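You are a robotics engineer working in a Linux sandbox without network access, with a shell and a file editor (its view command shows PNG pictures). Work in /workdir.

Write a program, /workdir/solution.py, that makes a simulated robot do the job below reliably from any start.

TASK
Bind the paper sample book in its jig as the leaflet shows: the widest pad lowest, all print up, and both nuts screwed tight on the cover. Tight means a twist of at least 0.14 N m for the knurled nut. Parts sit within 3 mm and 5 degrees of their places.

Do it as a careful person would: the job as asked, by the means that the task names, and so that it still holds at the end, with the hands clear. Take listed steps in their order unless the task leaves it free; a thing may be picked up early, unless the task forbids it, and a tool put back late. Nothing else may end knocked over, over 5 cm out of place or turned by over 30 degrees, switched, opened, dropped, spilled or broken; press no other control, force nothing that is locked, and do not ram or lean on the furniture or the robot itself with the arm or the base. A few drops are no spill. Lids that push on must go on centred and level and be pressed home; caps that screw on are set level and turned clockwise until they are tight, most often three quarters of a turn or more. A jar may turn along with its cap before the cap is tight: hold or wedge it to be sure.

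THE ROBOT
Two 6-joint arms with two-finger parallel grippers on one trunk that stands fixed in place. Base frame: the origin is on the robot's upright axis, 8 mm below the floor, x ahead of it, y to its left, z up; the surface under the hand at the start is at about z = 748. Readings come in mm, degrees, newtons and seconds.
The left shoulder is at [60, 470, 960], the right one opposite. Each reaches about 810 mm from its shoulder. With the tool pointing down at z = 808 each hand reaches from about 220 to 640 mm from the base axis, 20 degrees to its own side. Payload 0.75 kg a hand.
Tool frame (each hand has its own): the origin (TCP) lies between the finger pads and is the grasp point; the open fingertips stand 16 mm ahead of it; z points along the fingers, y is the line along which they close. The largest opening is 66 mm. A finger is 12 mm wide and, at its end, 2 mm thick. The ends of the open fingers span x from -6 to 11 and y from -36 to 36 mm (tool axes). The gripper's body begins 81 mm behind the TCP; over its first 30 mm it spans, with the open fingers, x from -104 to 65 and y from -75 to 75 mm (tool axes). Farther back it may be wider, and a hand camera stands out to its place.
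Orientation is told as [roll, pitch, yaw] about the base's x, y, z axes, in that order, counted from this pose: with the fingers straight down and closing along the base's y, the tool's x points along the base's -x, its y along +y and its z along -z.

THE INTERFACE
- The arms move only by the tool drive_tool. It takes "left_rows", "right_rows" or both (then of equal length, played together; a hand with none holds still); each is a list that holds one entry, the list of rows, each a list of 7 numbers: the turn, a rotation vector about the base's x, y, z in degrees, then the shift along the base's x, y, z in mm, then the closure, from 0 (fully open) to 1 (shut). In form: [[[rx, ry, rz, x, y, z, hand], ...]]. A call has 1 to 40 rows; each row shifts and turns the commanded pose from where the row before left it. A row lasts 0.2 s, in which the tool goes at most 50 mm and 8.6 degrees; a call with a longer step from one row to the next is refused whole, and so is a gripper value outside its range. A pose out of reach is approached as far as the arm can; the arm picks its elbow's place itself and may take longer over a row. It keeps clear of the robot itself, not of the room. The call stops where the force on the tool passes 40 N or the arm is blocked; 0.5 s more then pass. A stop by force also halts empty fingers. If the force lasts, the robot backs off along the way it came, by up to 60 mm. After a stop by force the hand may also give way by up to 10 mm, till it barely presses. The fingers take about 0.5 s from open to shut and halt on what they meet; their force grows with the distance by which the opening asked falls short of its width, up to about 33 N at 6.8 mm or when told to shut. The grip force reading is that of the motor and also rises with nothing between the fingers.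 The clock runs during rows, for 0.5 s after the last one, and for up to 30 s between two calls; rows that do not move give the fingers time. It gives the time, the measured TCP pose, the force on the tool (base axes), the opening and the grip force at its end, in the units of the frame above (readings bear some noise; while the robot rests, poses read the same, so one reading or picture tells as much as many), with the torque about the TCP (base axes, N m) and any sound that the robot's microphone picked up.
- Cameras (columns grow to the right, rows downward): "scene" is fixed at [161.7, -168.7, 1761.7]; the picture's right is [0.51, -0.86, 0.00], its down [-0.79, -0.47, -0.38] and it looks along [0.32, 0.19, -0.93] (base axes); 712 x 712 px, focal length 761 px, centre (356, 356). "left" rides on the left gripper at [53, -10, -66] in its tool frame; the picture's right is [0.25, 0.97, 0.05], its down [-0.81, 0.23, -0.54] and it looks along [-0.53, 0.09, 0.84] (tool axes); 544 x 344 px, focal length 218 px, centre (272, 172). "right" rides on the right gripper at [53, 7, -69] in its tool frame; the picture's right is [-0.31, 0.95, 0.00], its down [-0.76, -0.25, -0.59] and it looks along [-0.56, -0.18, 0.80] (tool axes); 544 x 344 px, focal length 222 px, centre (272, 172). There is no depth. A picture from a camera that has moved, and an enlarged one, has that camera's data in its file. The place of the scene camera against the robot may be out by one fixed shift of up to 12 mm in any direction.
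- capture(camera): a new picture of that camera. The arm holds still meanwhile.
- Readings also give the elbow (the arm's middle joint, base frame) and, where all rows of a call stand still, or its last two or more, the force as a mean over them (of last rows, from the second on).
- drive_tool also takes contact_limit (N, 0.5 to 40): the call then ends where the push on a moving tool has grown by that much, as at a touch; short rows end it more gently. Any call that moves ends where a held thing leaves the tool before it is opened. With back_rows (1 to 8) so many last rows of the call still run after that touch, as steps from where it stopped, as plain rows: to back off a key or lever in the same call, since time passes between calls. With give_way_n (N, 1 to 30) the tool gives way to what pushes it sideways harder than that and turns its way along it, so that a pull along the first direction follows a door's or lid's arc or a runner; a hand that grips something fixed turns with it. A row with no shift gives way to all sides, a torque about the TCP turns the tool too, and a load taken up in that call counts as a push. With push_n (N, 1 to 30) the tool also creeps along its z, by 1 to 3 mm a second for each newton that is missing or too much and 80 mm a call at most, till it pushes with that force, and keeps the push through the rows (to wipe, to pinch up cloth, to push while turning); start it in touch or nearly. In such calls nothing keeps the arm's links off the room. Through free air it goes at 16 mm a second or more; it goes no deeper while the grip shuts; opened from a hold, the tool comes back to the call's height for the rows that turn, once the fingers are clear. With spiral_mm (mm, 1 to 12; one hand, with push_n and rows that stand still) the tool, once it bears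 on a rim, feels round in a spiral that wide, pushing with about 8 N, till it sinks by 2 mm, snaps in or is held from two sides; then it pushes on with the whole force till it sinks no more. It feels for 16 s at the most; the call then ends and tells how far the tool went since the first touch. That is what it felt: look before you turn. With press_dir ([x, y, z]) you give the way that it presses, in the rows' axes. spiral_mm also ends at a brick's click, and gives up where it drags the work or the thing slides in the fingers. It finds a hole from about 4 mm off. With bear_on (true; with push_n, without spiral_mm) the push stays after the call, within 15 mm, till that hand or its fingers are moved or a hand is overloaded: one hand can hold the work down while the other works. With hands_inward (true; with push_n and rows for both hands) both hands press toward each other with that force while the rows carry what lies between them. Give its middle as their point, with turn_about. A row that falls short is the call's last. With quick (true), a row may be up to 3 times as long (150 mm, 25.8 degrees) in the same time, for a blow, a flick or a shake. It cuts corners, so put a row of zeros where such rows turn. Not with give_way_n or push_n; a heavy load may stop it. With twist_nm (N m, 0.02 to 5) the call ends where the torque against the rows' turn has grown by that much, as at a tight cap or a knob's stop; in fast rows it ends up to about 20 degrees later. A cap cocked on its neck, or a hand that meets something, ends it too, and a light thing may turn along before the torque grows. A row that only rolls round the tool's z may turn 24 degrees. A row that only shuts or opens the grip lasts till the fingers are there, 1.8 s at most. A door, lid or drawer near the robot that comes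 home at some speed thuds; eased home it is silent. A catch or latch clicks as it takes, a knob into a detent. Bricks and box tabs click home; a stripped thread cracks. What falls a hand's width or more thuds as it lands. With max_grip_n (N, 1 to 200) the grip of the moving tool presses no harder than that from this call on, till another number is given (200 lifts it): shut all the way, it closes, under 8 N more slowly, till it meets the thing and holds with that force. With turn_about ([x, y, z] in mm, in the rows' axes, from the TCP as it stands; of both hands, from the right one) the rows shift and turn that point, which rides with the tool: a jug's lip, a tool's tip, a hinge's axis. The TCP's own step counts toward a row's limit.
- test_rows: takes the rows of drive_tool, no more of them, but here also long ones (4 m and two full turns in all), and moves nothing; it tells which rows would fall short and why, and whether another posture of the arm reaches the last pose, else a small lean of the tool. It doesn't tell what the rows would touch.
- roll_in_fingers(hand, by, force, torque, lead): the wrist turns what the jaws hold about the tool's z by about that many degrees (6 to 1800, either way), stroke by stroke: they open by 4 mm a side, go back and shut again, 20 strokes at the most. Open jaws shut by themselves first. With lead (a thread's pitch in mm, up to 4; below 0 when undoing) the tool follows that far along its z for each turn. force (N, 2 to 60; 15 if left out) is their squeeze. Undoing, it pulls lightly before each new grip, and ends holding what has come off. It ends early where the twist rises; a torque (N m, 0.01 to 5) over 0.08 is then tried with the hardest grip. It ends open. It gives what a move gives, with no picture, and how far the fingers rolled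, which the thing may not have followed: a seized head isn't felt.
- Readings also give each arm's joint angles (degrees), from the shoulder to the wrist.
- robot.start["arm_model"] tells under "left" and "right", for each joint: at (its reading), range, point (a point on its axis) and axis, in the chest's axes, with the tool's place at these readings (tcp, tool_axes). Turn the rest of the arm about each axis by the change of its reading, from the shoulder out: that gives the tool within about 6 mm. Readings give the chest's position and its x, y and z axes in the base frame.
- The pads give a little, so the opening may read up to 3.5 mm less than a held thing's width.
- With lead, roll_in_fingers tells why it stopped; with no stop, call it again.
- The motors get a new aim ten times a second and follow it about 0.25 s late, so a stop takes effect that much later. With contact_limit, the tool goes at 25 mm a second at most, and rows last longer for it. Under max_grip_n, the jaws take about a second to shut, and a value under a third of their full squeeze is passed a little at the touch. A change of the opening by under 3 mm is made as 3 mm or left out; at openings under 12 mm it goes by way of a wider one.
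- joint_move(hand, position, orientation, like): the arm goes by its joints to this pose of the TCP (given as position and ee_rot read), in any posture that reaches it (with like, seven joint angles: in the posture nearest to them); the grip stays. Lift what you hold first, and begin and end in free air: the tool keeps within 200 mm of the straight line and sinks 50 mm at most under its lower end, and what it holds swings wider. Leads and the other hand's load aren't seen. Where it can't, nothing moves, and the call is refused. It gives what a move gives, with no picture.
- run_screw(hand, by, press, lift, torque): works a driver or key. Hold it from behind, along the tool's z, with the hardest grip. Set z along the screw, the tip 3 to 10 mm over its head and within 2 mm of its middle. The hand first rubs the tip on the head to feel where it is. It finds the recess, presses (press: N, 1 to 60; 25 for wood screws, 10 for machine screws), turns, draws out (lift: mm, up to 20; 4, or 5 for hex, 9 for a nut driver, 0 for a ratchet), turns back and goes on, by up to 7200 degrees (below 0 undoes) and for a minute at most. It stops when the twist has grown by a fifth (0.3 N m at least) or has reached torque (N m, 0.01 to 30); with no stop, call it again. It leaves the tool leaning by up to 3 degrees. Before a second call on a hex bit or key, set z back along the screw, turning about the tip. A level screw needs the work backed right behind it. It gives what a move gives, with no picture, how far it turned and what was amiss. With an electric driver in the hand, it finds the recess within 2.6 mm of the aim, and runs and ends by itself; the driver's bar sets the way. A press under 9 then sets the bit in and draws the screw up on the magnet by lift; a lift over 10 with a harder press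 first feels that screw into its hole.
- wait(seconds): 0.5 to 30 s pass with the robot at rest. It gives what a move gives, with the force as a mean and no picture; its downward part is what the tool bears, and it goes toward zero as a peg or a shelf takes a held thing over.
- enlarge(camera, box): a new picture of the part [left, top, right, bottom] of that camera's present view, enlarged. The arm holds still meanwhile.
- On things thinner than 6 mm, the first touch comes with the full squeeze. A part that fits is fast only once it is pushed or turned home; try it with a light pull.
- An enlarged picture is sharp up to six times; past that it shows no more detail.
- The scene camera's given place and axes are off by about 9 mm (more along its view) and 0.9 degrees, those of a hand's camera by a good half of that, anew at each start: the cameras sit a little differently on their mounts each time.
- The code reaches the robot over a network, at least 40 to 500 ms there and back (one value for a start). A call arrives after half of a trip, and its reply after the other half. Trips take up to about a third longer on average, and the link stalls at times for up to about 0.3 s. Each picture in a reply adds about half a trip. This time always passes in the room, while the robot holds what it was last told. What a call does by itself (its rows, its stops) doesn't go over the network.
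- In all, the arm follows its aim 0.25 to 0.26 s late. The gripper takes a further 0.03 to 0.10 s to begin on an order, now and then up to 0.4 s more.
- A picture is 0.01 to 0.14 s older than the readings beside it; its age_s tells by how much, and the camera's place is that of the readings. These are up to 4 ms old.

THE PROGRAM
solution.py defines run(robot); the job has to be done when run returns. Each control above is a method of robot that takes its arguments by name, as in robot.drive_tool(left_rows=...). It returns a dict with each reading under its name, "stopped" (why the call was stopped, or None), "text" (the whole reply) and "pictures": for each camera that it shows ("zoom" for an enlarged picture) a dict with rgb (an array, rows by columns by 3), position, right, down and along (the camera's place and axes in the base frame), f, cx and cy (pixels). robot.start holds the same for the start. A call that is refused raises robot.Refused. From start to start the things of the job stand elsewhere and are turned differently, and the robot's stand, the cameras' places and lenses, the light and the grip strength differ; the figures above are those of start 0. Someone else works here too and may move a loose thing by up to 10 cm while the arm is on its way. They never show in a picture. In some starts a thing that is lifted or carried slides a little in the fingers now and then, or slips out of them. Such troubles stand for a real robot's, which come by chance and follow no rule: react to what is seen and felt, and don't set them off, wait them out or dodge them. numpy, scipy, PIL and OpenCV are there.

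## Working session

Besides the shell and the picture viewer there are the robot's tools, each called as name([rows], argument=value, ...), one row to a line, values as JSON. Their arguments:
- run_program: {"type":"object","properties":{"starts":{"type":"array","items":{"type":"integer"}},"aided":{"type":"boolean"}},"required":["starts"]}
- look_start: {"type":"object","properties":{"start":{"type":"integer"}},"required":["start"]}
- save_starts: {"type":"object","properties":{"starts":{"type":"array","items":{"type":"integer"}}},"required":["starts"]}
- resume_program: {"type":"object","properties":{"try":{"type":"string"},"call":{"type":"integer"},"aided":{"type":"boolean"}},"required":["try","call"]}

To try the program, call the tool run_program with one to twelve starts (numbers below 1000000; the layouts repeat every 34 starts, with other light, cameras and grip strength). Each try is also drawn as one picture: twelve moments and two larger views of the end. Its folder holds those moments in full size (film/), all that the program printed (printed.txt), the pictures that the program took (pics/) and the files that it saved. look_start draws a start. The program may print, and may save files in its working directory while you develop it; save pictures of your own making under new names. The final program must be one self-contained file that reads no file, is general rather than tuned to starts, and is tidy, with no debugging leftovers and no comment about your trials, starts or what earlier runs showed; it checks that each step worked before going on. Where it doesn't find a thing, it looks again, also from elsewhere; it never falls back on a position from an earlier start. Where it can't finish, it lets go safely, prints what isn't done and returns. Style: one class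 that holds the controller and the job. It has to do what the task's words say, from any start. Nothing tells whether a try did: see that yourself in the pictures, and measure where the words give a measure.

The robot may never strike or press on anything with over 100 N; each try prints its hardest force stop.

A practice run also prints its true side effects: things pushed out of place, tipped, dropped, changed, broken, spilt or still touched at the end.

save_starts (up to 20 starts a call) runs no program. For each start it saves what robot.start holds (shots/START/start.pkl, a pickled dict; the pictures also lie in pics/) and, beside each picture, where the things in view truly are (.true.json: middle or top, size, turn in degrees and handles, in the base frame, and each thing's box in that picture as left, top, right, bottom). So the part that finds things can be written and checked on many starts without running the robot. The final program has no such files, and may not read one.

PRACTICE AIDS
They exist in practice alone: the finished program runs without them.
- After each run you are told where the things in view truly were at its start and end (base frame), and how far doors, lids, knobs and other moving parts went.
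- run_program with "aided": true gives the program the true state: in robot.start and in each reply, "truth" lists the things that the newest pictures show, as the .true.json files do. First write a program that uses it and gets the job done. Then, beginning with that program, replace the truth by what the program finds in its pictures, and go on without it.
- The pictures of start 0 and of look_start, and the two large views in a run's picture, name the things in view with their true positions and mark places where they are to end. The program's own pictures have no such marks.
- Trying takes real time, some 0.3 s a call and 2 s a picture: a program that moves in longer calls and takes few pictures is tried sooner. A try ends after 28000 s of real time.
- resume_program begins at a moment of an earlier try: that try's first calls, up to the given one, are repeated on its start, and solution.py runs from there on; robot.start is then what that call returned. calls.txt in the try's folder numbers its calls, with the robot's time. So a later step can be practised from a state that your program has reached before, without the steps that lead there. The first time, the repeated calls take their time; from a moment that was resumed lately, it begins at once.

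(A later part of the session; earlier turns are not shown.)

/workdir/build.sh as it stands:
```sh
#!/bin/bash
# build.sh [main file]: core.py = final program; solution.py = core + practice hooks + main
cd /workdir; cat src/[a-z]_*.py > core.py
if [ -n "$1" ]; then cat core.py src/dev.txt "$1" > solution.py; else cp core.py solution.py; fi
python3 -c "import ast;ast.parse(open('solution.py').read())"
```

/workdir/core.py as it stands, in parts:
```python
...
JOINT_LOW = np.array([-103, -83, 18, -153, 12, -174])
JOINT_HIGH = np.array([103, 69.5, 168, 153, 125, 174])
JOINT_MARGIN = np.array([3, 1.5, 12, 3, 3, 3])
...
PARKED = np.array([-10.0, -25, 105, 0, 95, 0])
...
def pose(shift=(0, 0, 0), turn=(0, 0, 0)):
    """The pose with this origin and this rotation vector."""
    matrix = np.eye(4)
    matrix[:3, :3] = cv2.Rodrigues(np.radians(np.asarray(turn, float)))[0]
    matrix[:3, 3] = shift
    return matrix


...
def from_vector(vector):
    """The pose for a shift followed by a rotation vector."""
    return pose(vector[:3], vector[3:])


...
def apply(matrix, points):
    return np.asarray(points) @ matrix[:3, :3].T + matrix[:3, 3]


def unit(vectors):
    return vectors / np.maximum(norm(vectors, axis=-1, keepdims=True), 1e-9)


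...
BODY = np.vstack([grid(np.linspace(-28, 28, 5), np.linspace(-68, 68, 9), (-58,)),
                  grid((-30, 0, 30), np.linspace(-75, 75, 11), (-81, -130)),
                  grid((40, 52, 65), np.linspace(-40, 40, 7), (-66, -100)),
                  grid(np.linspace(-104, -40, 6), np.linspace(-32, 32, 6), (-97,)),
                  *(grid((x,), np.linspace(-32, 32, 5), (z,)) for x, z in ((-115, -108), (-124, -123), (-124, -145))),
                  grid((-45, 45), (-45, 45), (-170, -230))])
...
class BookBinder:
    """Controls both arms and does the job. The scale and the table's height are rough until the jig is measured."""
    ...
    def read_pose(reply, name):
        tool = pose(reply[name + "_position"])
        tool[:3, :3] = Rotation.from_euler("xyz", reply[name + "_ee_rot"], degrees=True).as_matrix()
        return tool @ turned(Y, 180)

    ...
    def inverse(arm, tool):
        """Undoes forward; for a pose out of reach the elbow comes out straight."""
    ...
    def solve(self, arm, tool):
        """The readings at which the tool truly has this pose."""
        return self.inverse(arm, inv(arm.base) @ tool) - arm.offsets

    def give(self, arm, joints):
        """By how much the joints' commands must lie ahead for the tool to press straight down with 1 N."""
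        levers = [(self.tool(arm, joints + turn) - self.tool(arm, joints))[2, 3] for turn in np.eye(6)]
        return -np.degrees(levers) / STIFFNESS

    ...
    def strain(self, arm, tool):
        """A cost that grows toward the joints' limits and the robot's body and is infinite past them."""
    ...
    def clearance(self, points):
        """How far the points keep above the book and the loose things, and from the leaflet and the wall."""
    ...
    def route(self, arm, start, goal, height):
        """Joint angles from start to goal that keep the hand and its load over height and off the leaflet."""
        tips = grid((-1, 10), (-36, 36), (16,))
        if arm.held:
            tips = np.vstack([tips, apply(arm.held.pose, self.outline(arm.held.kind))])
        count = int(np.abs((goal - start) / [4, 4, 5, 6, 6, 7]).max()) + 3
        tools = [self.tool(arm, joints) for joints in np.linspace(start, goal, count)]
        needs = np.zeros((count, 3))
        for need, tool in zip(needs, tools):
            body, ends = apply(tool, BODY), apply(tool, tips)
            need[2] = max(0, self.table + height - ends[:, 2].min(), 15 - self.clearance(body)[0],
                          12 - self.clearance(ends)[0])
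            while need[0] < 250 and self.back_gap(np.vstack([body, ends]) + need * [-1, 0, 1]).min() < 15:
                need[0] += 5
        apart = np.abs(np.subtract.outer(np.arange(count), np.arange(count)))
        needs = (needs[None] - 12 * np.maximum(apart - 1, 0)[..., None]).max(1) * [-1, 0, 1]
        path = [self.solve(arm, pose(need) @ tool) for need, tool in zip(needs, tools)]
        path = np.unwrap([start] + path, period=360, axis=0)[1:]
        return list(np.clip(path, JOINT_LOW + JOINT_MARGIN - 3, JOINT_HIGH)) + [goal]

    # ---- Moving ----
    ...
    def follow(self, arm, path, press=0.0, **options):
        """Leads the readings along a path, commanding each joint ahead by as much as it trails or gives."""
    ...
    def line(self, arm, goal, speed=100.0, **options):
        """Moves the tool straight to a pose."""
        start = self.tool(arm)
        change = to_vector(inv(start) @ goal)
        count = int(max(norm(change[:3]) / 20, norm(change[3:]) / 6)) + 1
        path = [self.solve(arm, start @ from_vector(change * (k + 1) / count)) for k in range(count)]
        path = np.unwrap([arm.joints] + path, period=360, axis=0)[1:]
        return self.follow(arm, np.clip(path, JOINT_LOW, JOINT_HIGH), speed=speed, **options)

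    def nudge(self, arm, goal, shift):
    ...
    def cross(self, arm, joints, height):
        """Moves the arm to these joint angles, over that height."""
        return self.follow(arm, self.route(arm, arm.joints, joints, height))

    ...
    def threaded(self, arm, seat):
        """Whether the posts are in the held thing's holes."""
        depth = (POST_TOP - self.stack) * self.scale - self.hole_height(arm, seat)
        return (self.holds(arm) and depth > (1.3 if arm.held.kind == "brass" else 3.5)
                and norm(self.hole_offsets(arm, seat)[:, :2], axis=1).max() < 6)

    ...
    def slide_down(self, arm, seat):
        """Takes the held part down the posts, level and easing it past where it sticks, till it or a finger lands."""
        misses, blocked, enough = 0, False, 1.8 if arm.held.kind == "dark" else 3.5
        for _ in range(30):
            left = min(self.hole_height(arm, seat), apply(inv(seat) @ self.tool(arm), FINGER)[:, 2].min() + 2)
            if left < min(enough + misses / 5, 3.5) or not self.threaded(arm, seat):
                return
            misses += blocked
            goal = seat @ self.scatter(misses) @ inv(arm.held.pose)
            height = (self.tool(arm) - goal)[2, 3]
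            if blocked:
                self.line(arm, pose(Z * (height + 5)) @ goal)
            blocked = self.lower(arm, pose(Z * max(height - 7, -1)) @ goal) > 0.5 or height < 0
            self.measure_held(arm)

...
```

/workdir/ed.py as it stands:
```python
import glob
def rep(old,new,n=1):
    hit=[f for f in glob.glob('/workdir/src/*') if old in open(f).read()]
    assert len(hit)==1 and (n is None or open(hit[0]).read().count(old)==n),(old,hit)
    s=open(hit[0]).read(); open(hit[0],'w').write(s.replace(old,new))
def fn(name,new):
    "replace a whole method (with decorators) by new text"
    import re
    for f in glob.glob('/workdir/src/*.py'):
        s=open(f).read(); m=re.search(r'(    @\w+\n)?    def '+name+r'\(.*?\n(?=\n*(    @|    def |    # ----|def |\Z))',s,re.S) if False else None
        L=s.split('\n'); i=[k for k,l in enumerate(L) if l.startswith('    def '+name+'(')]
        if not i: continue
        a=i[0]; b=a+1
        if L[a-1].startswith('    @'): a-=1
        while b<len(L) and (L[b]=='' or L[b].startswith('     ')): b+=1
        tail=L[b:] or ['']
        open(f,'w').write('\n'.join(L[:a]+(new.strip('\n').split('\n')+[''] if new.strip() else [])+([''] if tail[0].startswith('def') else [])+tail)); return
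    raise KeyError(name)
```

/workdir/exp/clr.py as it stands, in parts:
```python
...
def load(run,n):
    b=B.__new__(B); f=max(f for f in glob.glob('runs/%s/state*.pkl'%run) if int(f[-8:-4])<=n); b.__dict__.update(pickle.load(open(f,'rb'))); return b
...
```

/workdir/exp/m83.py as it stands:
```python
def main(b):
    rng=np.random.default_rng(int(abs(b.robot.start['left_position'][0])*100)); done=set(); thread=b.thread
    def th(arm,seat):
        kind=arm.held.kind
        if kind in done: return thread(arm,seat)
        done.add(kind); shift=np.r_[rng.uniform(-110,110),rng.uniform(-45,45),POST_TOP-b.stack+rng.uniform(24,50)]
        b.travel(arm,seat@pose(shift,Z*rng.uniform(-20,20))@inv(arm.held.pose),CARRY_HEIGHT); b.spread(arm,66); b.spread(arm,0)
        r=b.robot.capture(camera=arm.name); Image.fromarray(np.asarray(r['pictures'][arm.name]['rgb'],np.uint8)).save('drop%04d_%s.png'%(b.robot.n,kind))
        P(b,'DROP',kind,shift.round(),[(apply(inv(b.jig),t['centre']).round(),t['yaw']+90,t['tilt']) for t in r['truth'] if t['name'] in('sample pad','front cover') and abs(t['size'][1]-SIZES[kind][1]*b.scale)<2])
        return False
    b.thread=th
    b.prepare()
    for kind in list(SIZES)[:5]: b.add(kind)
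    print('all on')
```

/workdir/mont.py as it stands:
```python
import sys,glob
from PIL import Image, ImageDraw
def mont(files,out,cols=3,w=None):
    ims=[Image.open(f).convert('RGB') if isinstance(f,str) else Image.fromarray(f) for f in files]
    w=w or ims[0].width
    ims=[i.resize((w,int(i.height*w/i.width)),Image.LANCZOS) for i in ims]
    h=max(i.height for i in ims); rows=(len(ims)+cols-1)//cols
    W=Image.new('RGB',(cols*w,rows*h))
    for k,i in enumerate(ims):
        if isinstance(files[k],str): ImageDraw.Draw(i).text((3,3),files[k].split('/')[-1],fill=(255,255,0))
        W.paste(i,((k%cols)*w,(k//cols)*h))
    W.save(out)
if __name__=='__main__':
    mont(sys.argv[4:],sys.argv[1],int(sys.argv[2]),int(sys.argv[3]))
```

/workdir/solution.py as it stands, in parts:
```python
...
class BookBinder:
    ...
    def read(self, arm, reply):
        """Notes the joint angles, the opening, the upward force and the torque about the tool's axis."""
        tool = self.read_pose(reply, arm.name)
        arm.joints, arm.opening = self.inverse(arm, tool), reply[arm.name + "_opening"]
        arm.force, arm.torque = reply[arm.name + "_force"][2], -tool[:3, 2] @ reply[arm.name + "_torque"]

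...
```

```bash
cd /workdir && awk -F'[][ ]' '$2>=464 && $2<=520' runs/054_start12/log.txt | cut -c1-140 | tail -n 42; python3 - <<'E'
import pickle,numpy as np
np.set_printoptions(precision=1,suppress=True,linewidth=200)
R=pickle.load(open('runs/054_start12/rec.pkl','rb'))
for i in range(507,519):
    n,k,r=R[i]
    if n=='drive_tool':
        rows=np.array(k['left_rows'][0]); print(i,len(rows),rows[:,:6].sum(0),'cl %.2f'%rows[-1,6],r['left_position'],r['left_ee_rot'],r['left_force'],r['left_opening'],r['left_gripper_force'],[(t['centre'],t['tilt']) for t in r['truth'] if t['name']=='back board'])
    else: print(i,n)
E
ls runs/054_start12/pics | grep -E "^(50[5-9]|51[0-9])_.*png"
```

```text
[483 844s]      holes [  0.16  -0.22 -10.09   0.15   0.1   -9.65] lag2 0.19 Fz 2.7 lower
[484 845s]      holes [  0.29   0.2  -10.25   0.29   0.08  -9.77] lag2 0.10 Fz 3.2 lower
[485 846s]      holes [  0.1   -0.09 -13.5    0.1   -0.02 -13.59] lag2 0.23 Fz 3.1 lower
[486 846s]   fit 317 measure_held share 1.00 hits 51 moved [ 0.36  0.09  2.71  0.11 -2.62  0.05]
[486 846s]   fit 318 measure_held share 1.00 hits 51 moved [ 0.36  0.1   2.72  0.11 -2.62  0.05]
[487 848s]      holes [  0.41  -0.29 -18.99   0.39  -0.36 -16.78] lag2 0.27 Fz 2.2 lower
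[488 849s]      holes [  0.38  -0.16 -19.48   0.38  -0.07 -19.12] lag2 -0.07 Fz 4.3 lower
[489 851s]      holes [  0.25   0.18 -19.92   0.25   0.19 -19.15] lag2 0.20 Fz 10.9 lower
[490 851s]   fit 319 measure_held share 0.85 hits 44 moved [ 0.48  0.1   5.3   0.08 -5.44  0.1 ]
[490 851s]   fit 320 measure_held share 0.85 hits 44 moved [ 0.45  0.05  5.35  0.42 -5.54 -0.03]
[491 852s]      holes [  0.2   -0.61 -18.45   0.2   -0.35 -18.02] lag2 0.39 Fz 1.3 follow
[492 854s]      holes [ -0.34  -0.51 -21.4   -0.34  -0.4  -21.89] lag2 0.57 Fz 1.3 lower
[493 855s]      holes [ -0.43  -0.65 -22.62  -0.43  -0.58 -23.13] lag2 0.51 Fz 1.1 lower
[494 856s]      holes [  0.52   1.1  -26.66   0.51   0.53 -26.92] lag2 1.02 Fz 4.2 lower
[495 858s]      holes [  0.71   1.62 -27.01   0.71   0.9  -26.68] lag2 0.97 Fz 10.5 lower
[496 859s]      holes [ -1.18  -0.23 -26.91  -1.2    0.21 -24.92] lag2 1.14 Fz 5.7 lower
[497 860s]      holes [ -1.13  -0.31 -27.05  -1.13  -0.35 -27.03] lag2 0.31 Fz 3.7 lower
[498 862s]      holes [ -0.84   0.36 -27.39  -0.84   0.28 -27.77] lag2 0.24 Fz 5.8 lower
[499 863s]      holes [ -0.46   1.39 -27.84  -0.46   1.2  -27.73] lag2 0.70 Fz 12.4 lower
[500 863s]   fit 321 measure_held share 0.85 hits 44 moved [ 0.53  0.06  4.58  1.02 -4.49  0.11]
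[500 863s]   fit 322 measure_held share 0.85 hits 44 moved [ 0.53  0.06  4.58  1.02 -4.49  0.11]
[501 864s]      holes [  0.06   1.57 -27.65   0.01   1.35 -24.39] lag2 -0.39 Fz 7.8 lower
[502 864s]   fit 323 measure_held share 0.87 hits 45 moved [ 0.22 -0.05  2.72 -0.1  -2.81 -0.06]
[502 864s]   fit 324 measure_held share 0.87 hits 45 moved [ 0.23 -0.04  2.74 -0.04 -2.83 -0.06]
[503 866s]      holes [ -0.44  -0.12 -24.65  -0.44  -0.46 -24.62] lag2 0.74 Fz 0.4 follow
[504 867s]      holes [ -0.17  -0.18 -24.84  -0.17  -0.5  -24.99] lag2 0.60 Fz 1.0 lower
[505 869s]      holes [  0.47   0.31 -27.09   0.46   0.01 -27.02] lag2 0.74 Fz 1.3 lower
[506 870s]      holes [  0.15   0.04 -31.51   0.15   0.51 -31.83] lag2 0.93 Fz 7.6 lower
[507 871s]      holes [  0.28   0.13 -31.47   0.28   0.83 -31.56] lag2 0.26 Fz 10.7 lower
[508 873s]      holes [ -0.84  -1.48 -31.27  -0.86  -0.88 -29.58] lag2 0.61 Fz 7.2 lower
[509 874s]      holes [ -1.27  -0.65 -31.31  -1.27  -0.65 -31.53] lag2 -0.57 Fz 6.3 lower
[510 875s]      holes [ -0.18   1.03 -31.92  -0.18   0.92 -31.86] lag2 -0.61 Fz 12.5 lower
[511 875s]   fit 325 measure_held share 0.85 hits 44 moved [-0.03  0.05 -0.07  0.24  0.29  0.06]
[511 875s]   fit 326 measure_held share 0.85 hits 44 moved [-0.02  0.06 -0.07  0.25  0.3   0.06]
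[511 875s] SLID 0.3
[511 875s] ENGAGED True
[520 889s]   fit 329 check_seat share 0.16 hits 45 moved [-2.74  2.09 -0.64  3.56 -1.38  0.68]
[520 889s]   fit 330 check_seat share 0.15 hits 42 moved [-2.18  1.74 -6.15  2.97 -0.5   0.42]
[520 889s]   fit 331 check_seat share 0.10 hits 27 moved [-3.98  1.51 -0.62 -2.47 -2.75  1.22]
[520 889s]   fit 332 check_seat share 0.11 hits 31 moved [-2.93 -0.16  0.67  3.32 -1.18  0.04]
[520 889s]   fit 333 check_seat share 0.09 hits 24 moved [ 1.49  0.46 -1.59 -0.83  0.12  0.12]
[520 889s] SEAT yellow None
507 3 [-0.   0.2 -0.2 -0.4  0.3 -3.1] cl 1.00 [519.6, 70.1, 795.9] [-0.3, 3.9, 83.3] [8.9, -7.2, 10.7] 43.1 28.4 [([510.0, 10.0, 782.0], 0)]
508 3 [-0.   0.2 -0.2 -3.5  6.7 -1.5] cl 1.00 [517.8, 71.7, 795.9] [-0.8, 4.8, 83.2] [17.2, -15.7, 7.2] 43.1 28.0 [([509.0, 11.0, 782.0], 0)]
509 3 [ 0.6  0.5 -0.2  3.4 -4.4 -1.4] cl 1.00 [519.2, 71.7, 796.2] [0.5, 3.9, 83.0] [-10.5, 9.5, 6.3] 43.1 28.1 [([510.0, 11.0, 782.0], 0)]
510 3 [-0.1 -0.3 -0.   0.3 -1.4 -1.5] cl 1.00 [520.7, 70.6, 795.5] [0.0, 4.0, 82.9] [5.5, -2.9, 12.5] 43.1 28.0 [([510.0, 10.0, 782.0], 0)]
511 enlarge
512 3 [-0.7 -0.9  0.1  2.6 -1.1 11.4] cl 1.00 [520.5, 70.3, 796.3] [0.1, 4.0, 82.7] [-9.3, 9.4, -0.6] 43.1 27.5 [([510.0, 10.0, 782.0], 0)]
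513 2 [0. 0. 0. 0. 0. 0.] cl 0.16 [520.1, 70.6, 794.8] [0.2, 3.8, 82.7] [-2.1, 1.7, 1.1] 55.2 0.1 [([510.0, 10.0, 782.0], 0)]
514 9 [  2.9   3.3   0.  -13.1  11.   35.3] cl 0.16 [506.2, 82.1, 827.7] [4.2, 1.2, 82.8] [-6.3, 5.4, -0.5] 55.2 0.1 [([510.0, 10.0, 782.0], 0)]
515 15 [-33.5  -3.2   5.4  10.9 -66.9  86.8] cl 0.00 [522.8, 18.3, 905.9] [-3.5, 33.6, 85.7] [13.3, -7.9, 3.8] 65.9 0.1 [([547.0, -54.0, 842.0], 75)]
516 enlarge
517 enlarge
518 15 [-29.3   1.6  -0.4  -0.8  66.5 -23.7] cl 0.00 [517.0, 79.8, 885.3] [-8.9, 63.1, 80.9] [6.4, -2.9, -1.8] 65.9 0.1 [([522.0, 14.0, 787.0], 6)]
511_zoom.png
512_left.png
514_zoom.png
515_zoom.png
517_zoom.png
```

```bash
cd /workdir && d=runs/054_start12/pics; python3 mont.py pics/a.png 3 500 $d/511_zoom.png $d/512_left.png $d/514_zoom.png $d/515_zoom.png $d/517_zoom.png $(ls $d/50*_zoom.png | tail -1); python3 - <<'E'
import pickle,numpy as np
np.set_printoptions(precision=1,suppress=True,linewidth=200)
R=pickle.load(open('runs/054_start12/rec.pkl','rb'))
for i in (476,483,487,492,503,510,513,514,515):
    n,k,r=R[i]
    if n=='drive_tool': print(i,r['left_joint angles'],r['left_ee_rot'])
for i in (514,515): print(np.array(R[i][1]['left_rows'][0])[:,:6].cumsum(0))
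E
```

```text
476 [35.5, 53.3, 0.0, 51.0, 17.6, 65.9, 112.7] [-1.6, 19.2, 82.8]
483 [35.6, 54.1, 0.0, 52.1, 17.9, 63.6, 112.3] [-2.0, 19.4, 82.9]
487 [36.2, 55.4, 0.0, 50.9, 16.1, 64.0, 113.2] [-2.1, 17.7, 82.6]
492 [38.1, 59.5, 0.0, 41.9, 9.2, 72.0, 118.6] [-1.4, 10.9, 82.8]
503 [39.8, 69.3, 0.0, 22.3, 3.5, 86.4, 122.5] [0.2, 4.0, 82.8]
510 [39.8, 69.9, 0.0, 22.5, 3.5, 85.5, 122.4] [0.0, 4.0, 82.9]
513 [39.9, 70.4, 0.0, 21.6, 3.3, 86.1, 122.4] [0.2, 3.8, 82.7]
514 [39.9, 69.1, 0.0, 18.0, 3.3, 95.8, 122.9] [4.2, 1.2, 82.8]
515 [36.6, 51.9, 0.0, 43.2, 28.6, 65.2, 115.7] [-3.5, 33.6, 85.7]
[[ -0.5  -0.6   0.    1.9  -1.4   9.8]
 [ -1.   -1.3   0.    3.7  -2.7  19.6]
 [ -1.4  -1.8   0.    4.5  -3.5  33.9]
 [ -1.8  -2.3   0.1   5.   -3.9  48.2]
 [ -0.   -0.1   0.1  -1.7   1.6  42.4]
 [  1.8   2.    0.1  -8.5   7.3  37. ]
 [  2.9   3.3   0.  -13.1  11.   35.3]
 [  2.9   3.3   0.  -13.1  11.   35.3]
 [  2.9   3.3   0.  -13.1  11.   35.3]]
[[  0.8   0.9  -0.1  -2.5   2.2  -7.5]
 [  5.8   6.9  -0.1 -22.6  18.9 -32.7]
 [ 10.8  12.9  -0.  -43.9  36.6 -54.2]
 [  3.8  10.6   0.4 -33.8  18.  -25.1]
 [ -1.2   7.3   0.6 -23.1   3.7  -6.5]
 [ -6.2   4.    0.9 -12.6 -10.2  14.1]
 [-11.    0.9   1.   -3.1 -23.1  34.6]
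 [-15.8  -2.2   1.3   6.1 -35.2  56.8]
 [-20.5  -2.5   1.8   6.9 -44.6  58.4]
 [-25.2  -3.    2.7   8.2 -53.2  71.8]
 [-29.8  -3.6   3.9   9.9 -60.5  85.9]
 [-34.3  -4.2   5.5  12.  -66.2 100.6]
 [-33.5  -3.2   5.4  10.9 -66.9  86.8]
 [-33.5  -3.2   5.4  10.9 -66.9  86.8]
 [-33.5  -3.2   5.4  10.9 -66.9  86.8]]ls: cannot access 'runs/054_start12/pics/50*_zoom.png': No such file or directory
```

View /workdir/pics/a.png

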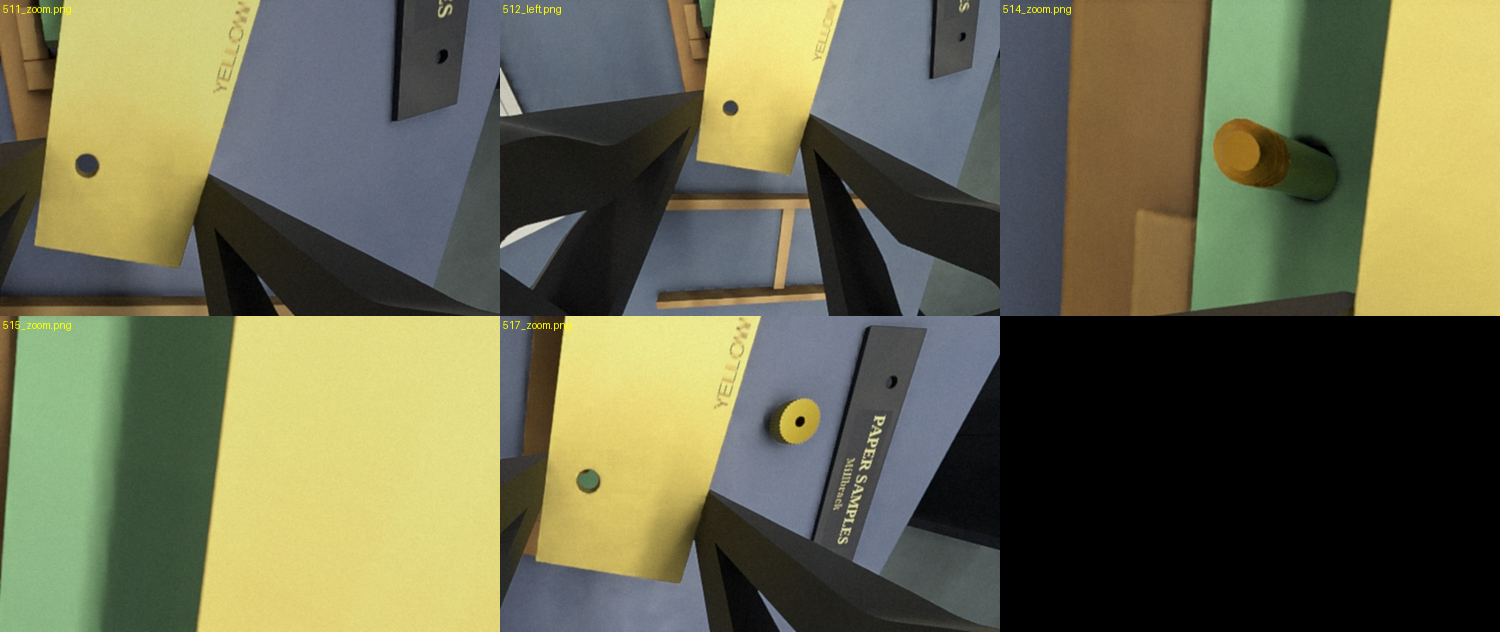

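```bash
cd /workdir; cat > exp/clip.py <<'E'
"""commanded rows of recorded runs: where the elbow sat at a clipped value; and the elbow when a part had slid down"""
import sys,glob,pickle,re
sys.path.insert(0,'/workdir')
from core import *
B=BookBinder; tot=0; E=[]
for f in sorted(glob.glob('runs/04[4-9]*/rec.pkl')+glob.glob('runs/05[34]*/rec.pkl')):
    R=pickle.load(open(f,'rb')); last=R[0][2]; hits=[]
    for i,(n,k,r) in enumerate(R):
        if n=='drive_tool':
            for name,side in(('left',-1),('right',1)):
                if name+'_rows' in k and 'left_position' in last:
                    arm=Record(side=side,shoulder=np.array([60.,-470*side,960])); T=B.read_pose(last,name); el=[];z=[]
                    for row in k[name+'_rows'][0]:
                        T=T.copy(); T[:3,:3]=pose(turn=row[:3])[:3,:3]@T[:3,:3]; T[:3,3]+=row[3:6]; el.append(B.inverse(arm,T)[2]); z.append(T[2,3])
                    if min(el)<30 and len(el)>4: hits.append((i,int(last[name+'_position'][2]),int(min(z)),int(z[-1])))
        if 'left_position' in r: last=r
    for l in open(f[:-7]+'log.txt',errors='ignore'):
        m=re.match(r'\[(\d+) .*SLID',l)
        if m:
            j=int(m.group(1))
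            if j>=len(R): continue
            while R[j][0]!='drive_tool': j-=1
            name=list(R[j][1])[0][:-5]; E.append(R[j][2][name+'_joint angles'][3])
    if hits: print(f[5:-8],len(hits),hits[:4])
print(len(E),np.sort(E)[:14])
E
python3 exp/clip.py
```

```text
044_start1 1 [(201, 1110, 804, 804)]
049_start223 2 [(630, 821, 831, 887), (631, 861, 845, 882)]
053_start10 3 [(542, 798, 768, 830), (548, 834, 816, 854), (549, 855, 809, 887)]
053_start19 1 [(652, 848, 878, 1108)]
053_start2 2 [(243, 857, 857, 915), (244, 857, 812, 924)]
053_start23 4 [(109, 832, 807, 837), (110, 841, 758, 893), (347, 879, 879, 916), (348, 922, 910, 910)]
053_start4 5 [(285, 836, 845, 867), (286, 869, 856, 878), (459, 788, 756, 777), (465, 792, 810, 830)]
053_start5 4 [(433, 827, 798, 837), (434, 841, 773, 888), (703, 855, 856, 886), (704, 864, 786, 885)]
053_start6 6 [(171, 799, 797, 810), (172, 832, 784, 910), (320, 831, 825, 892), (473, 846, 832, 873)]
054_start12 9 [(31, 937, 939, 1099), (514, 794, 804, 830), (515, 827, 773, 914), (1098, 833, 793, 802)]
054_start15 1 [(43, 856, 860, 1108)]
054_start23 5 [(110, 848, 825, 868), (111, 850, 769, 888), (339, 878, 886, 915), (340, 922, 910, 910)]
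054_start29 8 [(46, 882, 908, 950), (49, 944, 936, 944), (401, 816, 771, 806), (407, 842, 854, 880)]
054_start5 5 [(368, 825, 798, 837), (369, 843, 765, 892), (657, 797, 766, 837), (663, 848, 840, 879)]
638 [22.5 33.4 34.3 34.8 34.8 37.6 38.  38.7 39.6 41.9 43.4 43.6 43.8 43.8]
```

```bash
cd /workdir && python3 - <<'E'
from ed import *
rep('''    def give(self, arm, joints):
''','''    def joint_path(self, arm, start, tools, least):
        """The readings along these poses, none under the least; where one is too far, the wrist leans inward."""
        path = [start]
        for tool in tools:
            axis = unit(np.cross(Z, arm.shoulder - tool[:3, 3]))
            for lean in range(45):
                joints = self.solve(arm, pose(tool[:3, 3], axis * lean) @ pose(-tool[:3, 3]) @ tool)
                if joints[2] > least[2]:
                    break
            path.append(joints)
        return np.clip(np.unwrap(path, period=360, axis=0)[1:], least, JOINT_HIGH)

    def give(self, arm, joints):
''')
rep('''        path = [self.solve(arm, pose(need) @ tool) for need, tool in zip(needs, tools)]
        path = np.unwrap([start] + path, period=360, axis=0)[1:]
        return list(np.clip(path, JOINT_LOW + JOINT_MARGIN - 3, JOINT_HIGH)) + [goal]
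''','''        tools = [pose(need) @ tool for need, tool in zip(needs, tools)]
        return [*self.joint_path(arm, start, tools, JOINT_LOW + JOINT_MARGIN - 3), goal]
''')
rep('''        path = [self.solve(arm, start @ from_vector(change * (k + 1) / count)) for k in range(count)]
        path = np.unwrap([arm.joints] + path, period=360, axis=0)[1:]
        return self.follow(arm, np.clip(path, JOINT_LOW, JOINT_HIGH), speed=speed, **options)
''','''        tools = [start @ from_vector(change * (k + 1) / count) for k in range(count)]
        return self.follow(arm, self.joint_path(arm, arm.joints, tools, JOINT_LOW), speed=speed, **options)
''')
rep('''            if left < min(enough + misses / 5, 3.5) or not self.threaded(arm, seat):
                return
''','''            cramped = self.strain(arm, seat @ inv(arm.held.pose)) == np.inf
            if left < min(enough + misses / 5, 3.5) or cramped or not self.threaded(arm, seat):
                return
''')
E
./build.sh exp/m83.py; grep -n "self.route(\|self.line(.*speed\|self.line(.*=" core.py; cat > exp/rt.py <<'E'
import sys,pickle,glob
sys.path[:0]=['/workdir','/tmp']
import core,core_old
from core import *
np.set_printoptions(precision=0,suppress=True,linewidth=200)
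st=pickle.load(open(sorted(glob.glob('runs/054_start12/state*.pkl') or glob.glob('runs/049_start223/state*.pkl'))[0],'rb')) if 0 else pickle.load(open(sorted(glob.glob('runs/049_start223/state*.pkl'))[3],'rb'))
rng=np.random.default_rng(0); W=[]
for t in range(400):
    a=np.array([rng.uniform(10,50),rng.uniform(45,69),rng.uniform(18,50),rng.uniform(-30,30),rng.uniform(50,110),rng.uniform(-150,150)])
    row=[]
    for M in (core_old,core):
        b=M.BookBinder.__new__(M.BookBinder); b.__dict__.update(st); arm=b.arms[t%2]
        T=b.tool(arm,a)
        if not b.table+40<T[2,3]<b.table+120 or min(b.clearance(apply(T,BODY)))<5: break
        P=np.array([a]+b.route(arm,a,PARKED,(90,160)[t%3==0])); z=[b.tool(arm,q)[2,3] for q in P]
        row+=[z[0]-min(z),np.abs(np.diff(P,axis=0)).max(),min(min(b.clearance(apply(b.tool(arm,q),BODY))) for q in P)]
    if row: W.append(row)
W=np.array(W); print(len(W)); print(np.percentile(W,[0,5,50,95,100],axis=0))
E
python3 exp/rt.py
```

```text
411:        return self.follow(arm, self.route(arm, arm.joints, joints, height))
109
[[  0.   4.   6.   0.   4.   6.]
 [  0.   4.  16.   0.   4.  17.]
 [  0.   7.  57.   0.   7.  60.]
 [ 28.  22.  98.   0.  15.  99.]
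 [ 67.  24. 110.   0.  21. 112.]]
```

```bash
cd /workdir; cat > exp/dip.py <<'E'
import sys,glob,pickle,re
sys.path.insert(0,'/workdir')
from core import *
np.set_printoptions(precision=0,suppress=True,linewidth=200)
B=BookBinder; H=[]; n0=0
for f in sorted(glob.glob('runs/04[7-9]*/rec.pkl')+glob.glob('runs/05[2-4]*/rec.pkl')):
    R=pickle.load(open(f,'rb')); last=R[0][2]
    for i,(n,k,r) in enumerate(R):
        if n=='drive_tool':
            for name,side in(('left',-1),('right',1)):
                if name+'_rows' in k and 'left_position' in last and len(k[name+'_rows'][0])>5:
                    arm=Record(side=side,shoulder=np.array([60.,-470*side,960])); T=B.read_pose(r,name); J=[];z=[]
                    for row in k[name+'_rows'][0][::-1]:
                        J.append(B.inverse(arm,T)); z.append(T[2,3]); T=T.copy(); T[:3,:3]=pose(turn=row[:3])[:3,:3].T@T[:3,:3]; T[:3,3]-=row[3:6]
                    n0+=1; d=min(z[0],z[-1])-min(z); j=J[np.argmin(z)]
                    if d>14 and j[2]>31 and min(z)<900: H.append((round(d),f[5:-8],i,name,int(z[-1]),int(min(z)),int(z[0]),j))
        if 'left_position' in r: last=r
print(n0,len(H))
for h in sorted(H,key=lambda h:-h[0])[:14]: print(*h)
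E
python3 exp/dip.py
```

```text
12014 213
60 053_start2 244 left 851 791 903 [ 55.  62.  41.  14.  76. -53.]
50 049_start220 44 right 921 862 912 [ 44.  27.  97.  33.  30. 118.]
50 052_start31 45 right 925 868 918 [ 37.  11. 120.  36.  35. 113.]
50 054_start29 15 left 940 890 940 [ 44.  25.  96.  33.  33. 121.]
37 049_start217 46 right 900 863 909 [ 40.  25. 102.  42.  30. 108.]
32 048_start214 25 left 919 886 924 [  58.   21.   97.   -9.   49. -144.]
31 047_start209 52 right 940 888 919 [ 61.  47.  54. -18.  57.  36.]
30 049_start218 806 left 879 849 879 [39. 45. 61. 12. 77. 36.]
30 052_start7 52 right 926 887 917 [ 69.  42.  68. -37.  49.  42.]
29 049_start217 49 right 904 867 896 [ 52.  21. 102.  -2.  41. -17.]
28 047_start201 187 right 895 866 894 [45. 33. 79. 10. 71. 14.]
28 049_start218 1355 left 875 847 879 [40. 45. 61. 10. 77. 33.]
28 049_start218 1428 left 876 848 879 [40. 45. 62. 10. 77. 33.]
27 048_start213 51 right 897 870 908 [ 65.  38.  76. -32.  41.  65.]
```

```bash
cd /workdir && ./build.sh && awk 'length>120' solution.py; python3 - <<'E'
import ast,re,collections
s=open('solution.py').read(); t=ast.parse(s)
names=[n.name for n in ast.walk(t) if isinstance(n,ast.FunctionDef)]+[n.id for n in ast.walk(t) if isinstance(n,ast.Name) and n.id.isupper()]
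c=collections.Counter(re.findall(r'\w+',s)); print([n for n in set(names) if c[n]<2], len(s.split('\n')))
for f in ast.walk(t):
    if isinstance(f,ast.FunctionDef):
        st={n.id for n in ast.walk(f) if isinstance(n,ast.Name) and isinstance(n.ctx,ast.Store)}|{a.arg for a in f.args.args}; ld={n.id for n in ast.walk(f) if isinstance(n,ast.Name) and isinstance(n.ctx,ast.Load)}
        if st-ld-{'_'}: print(f.name,st-ld)
E
rm -rf src_055; cp -r src src_055
```

```text
['__init__'] 1675
```

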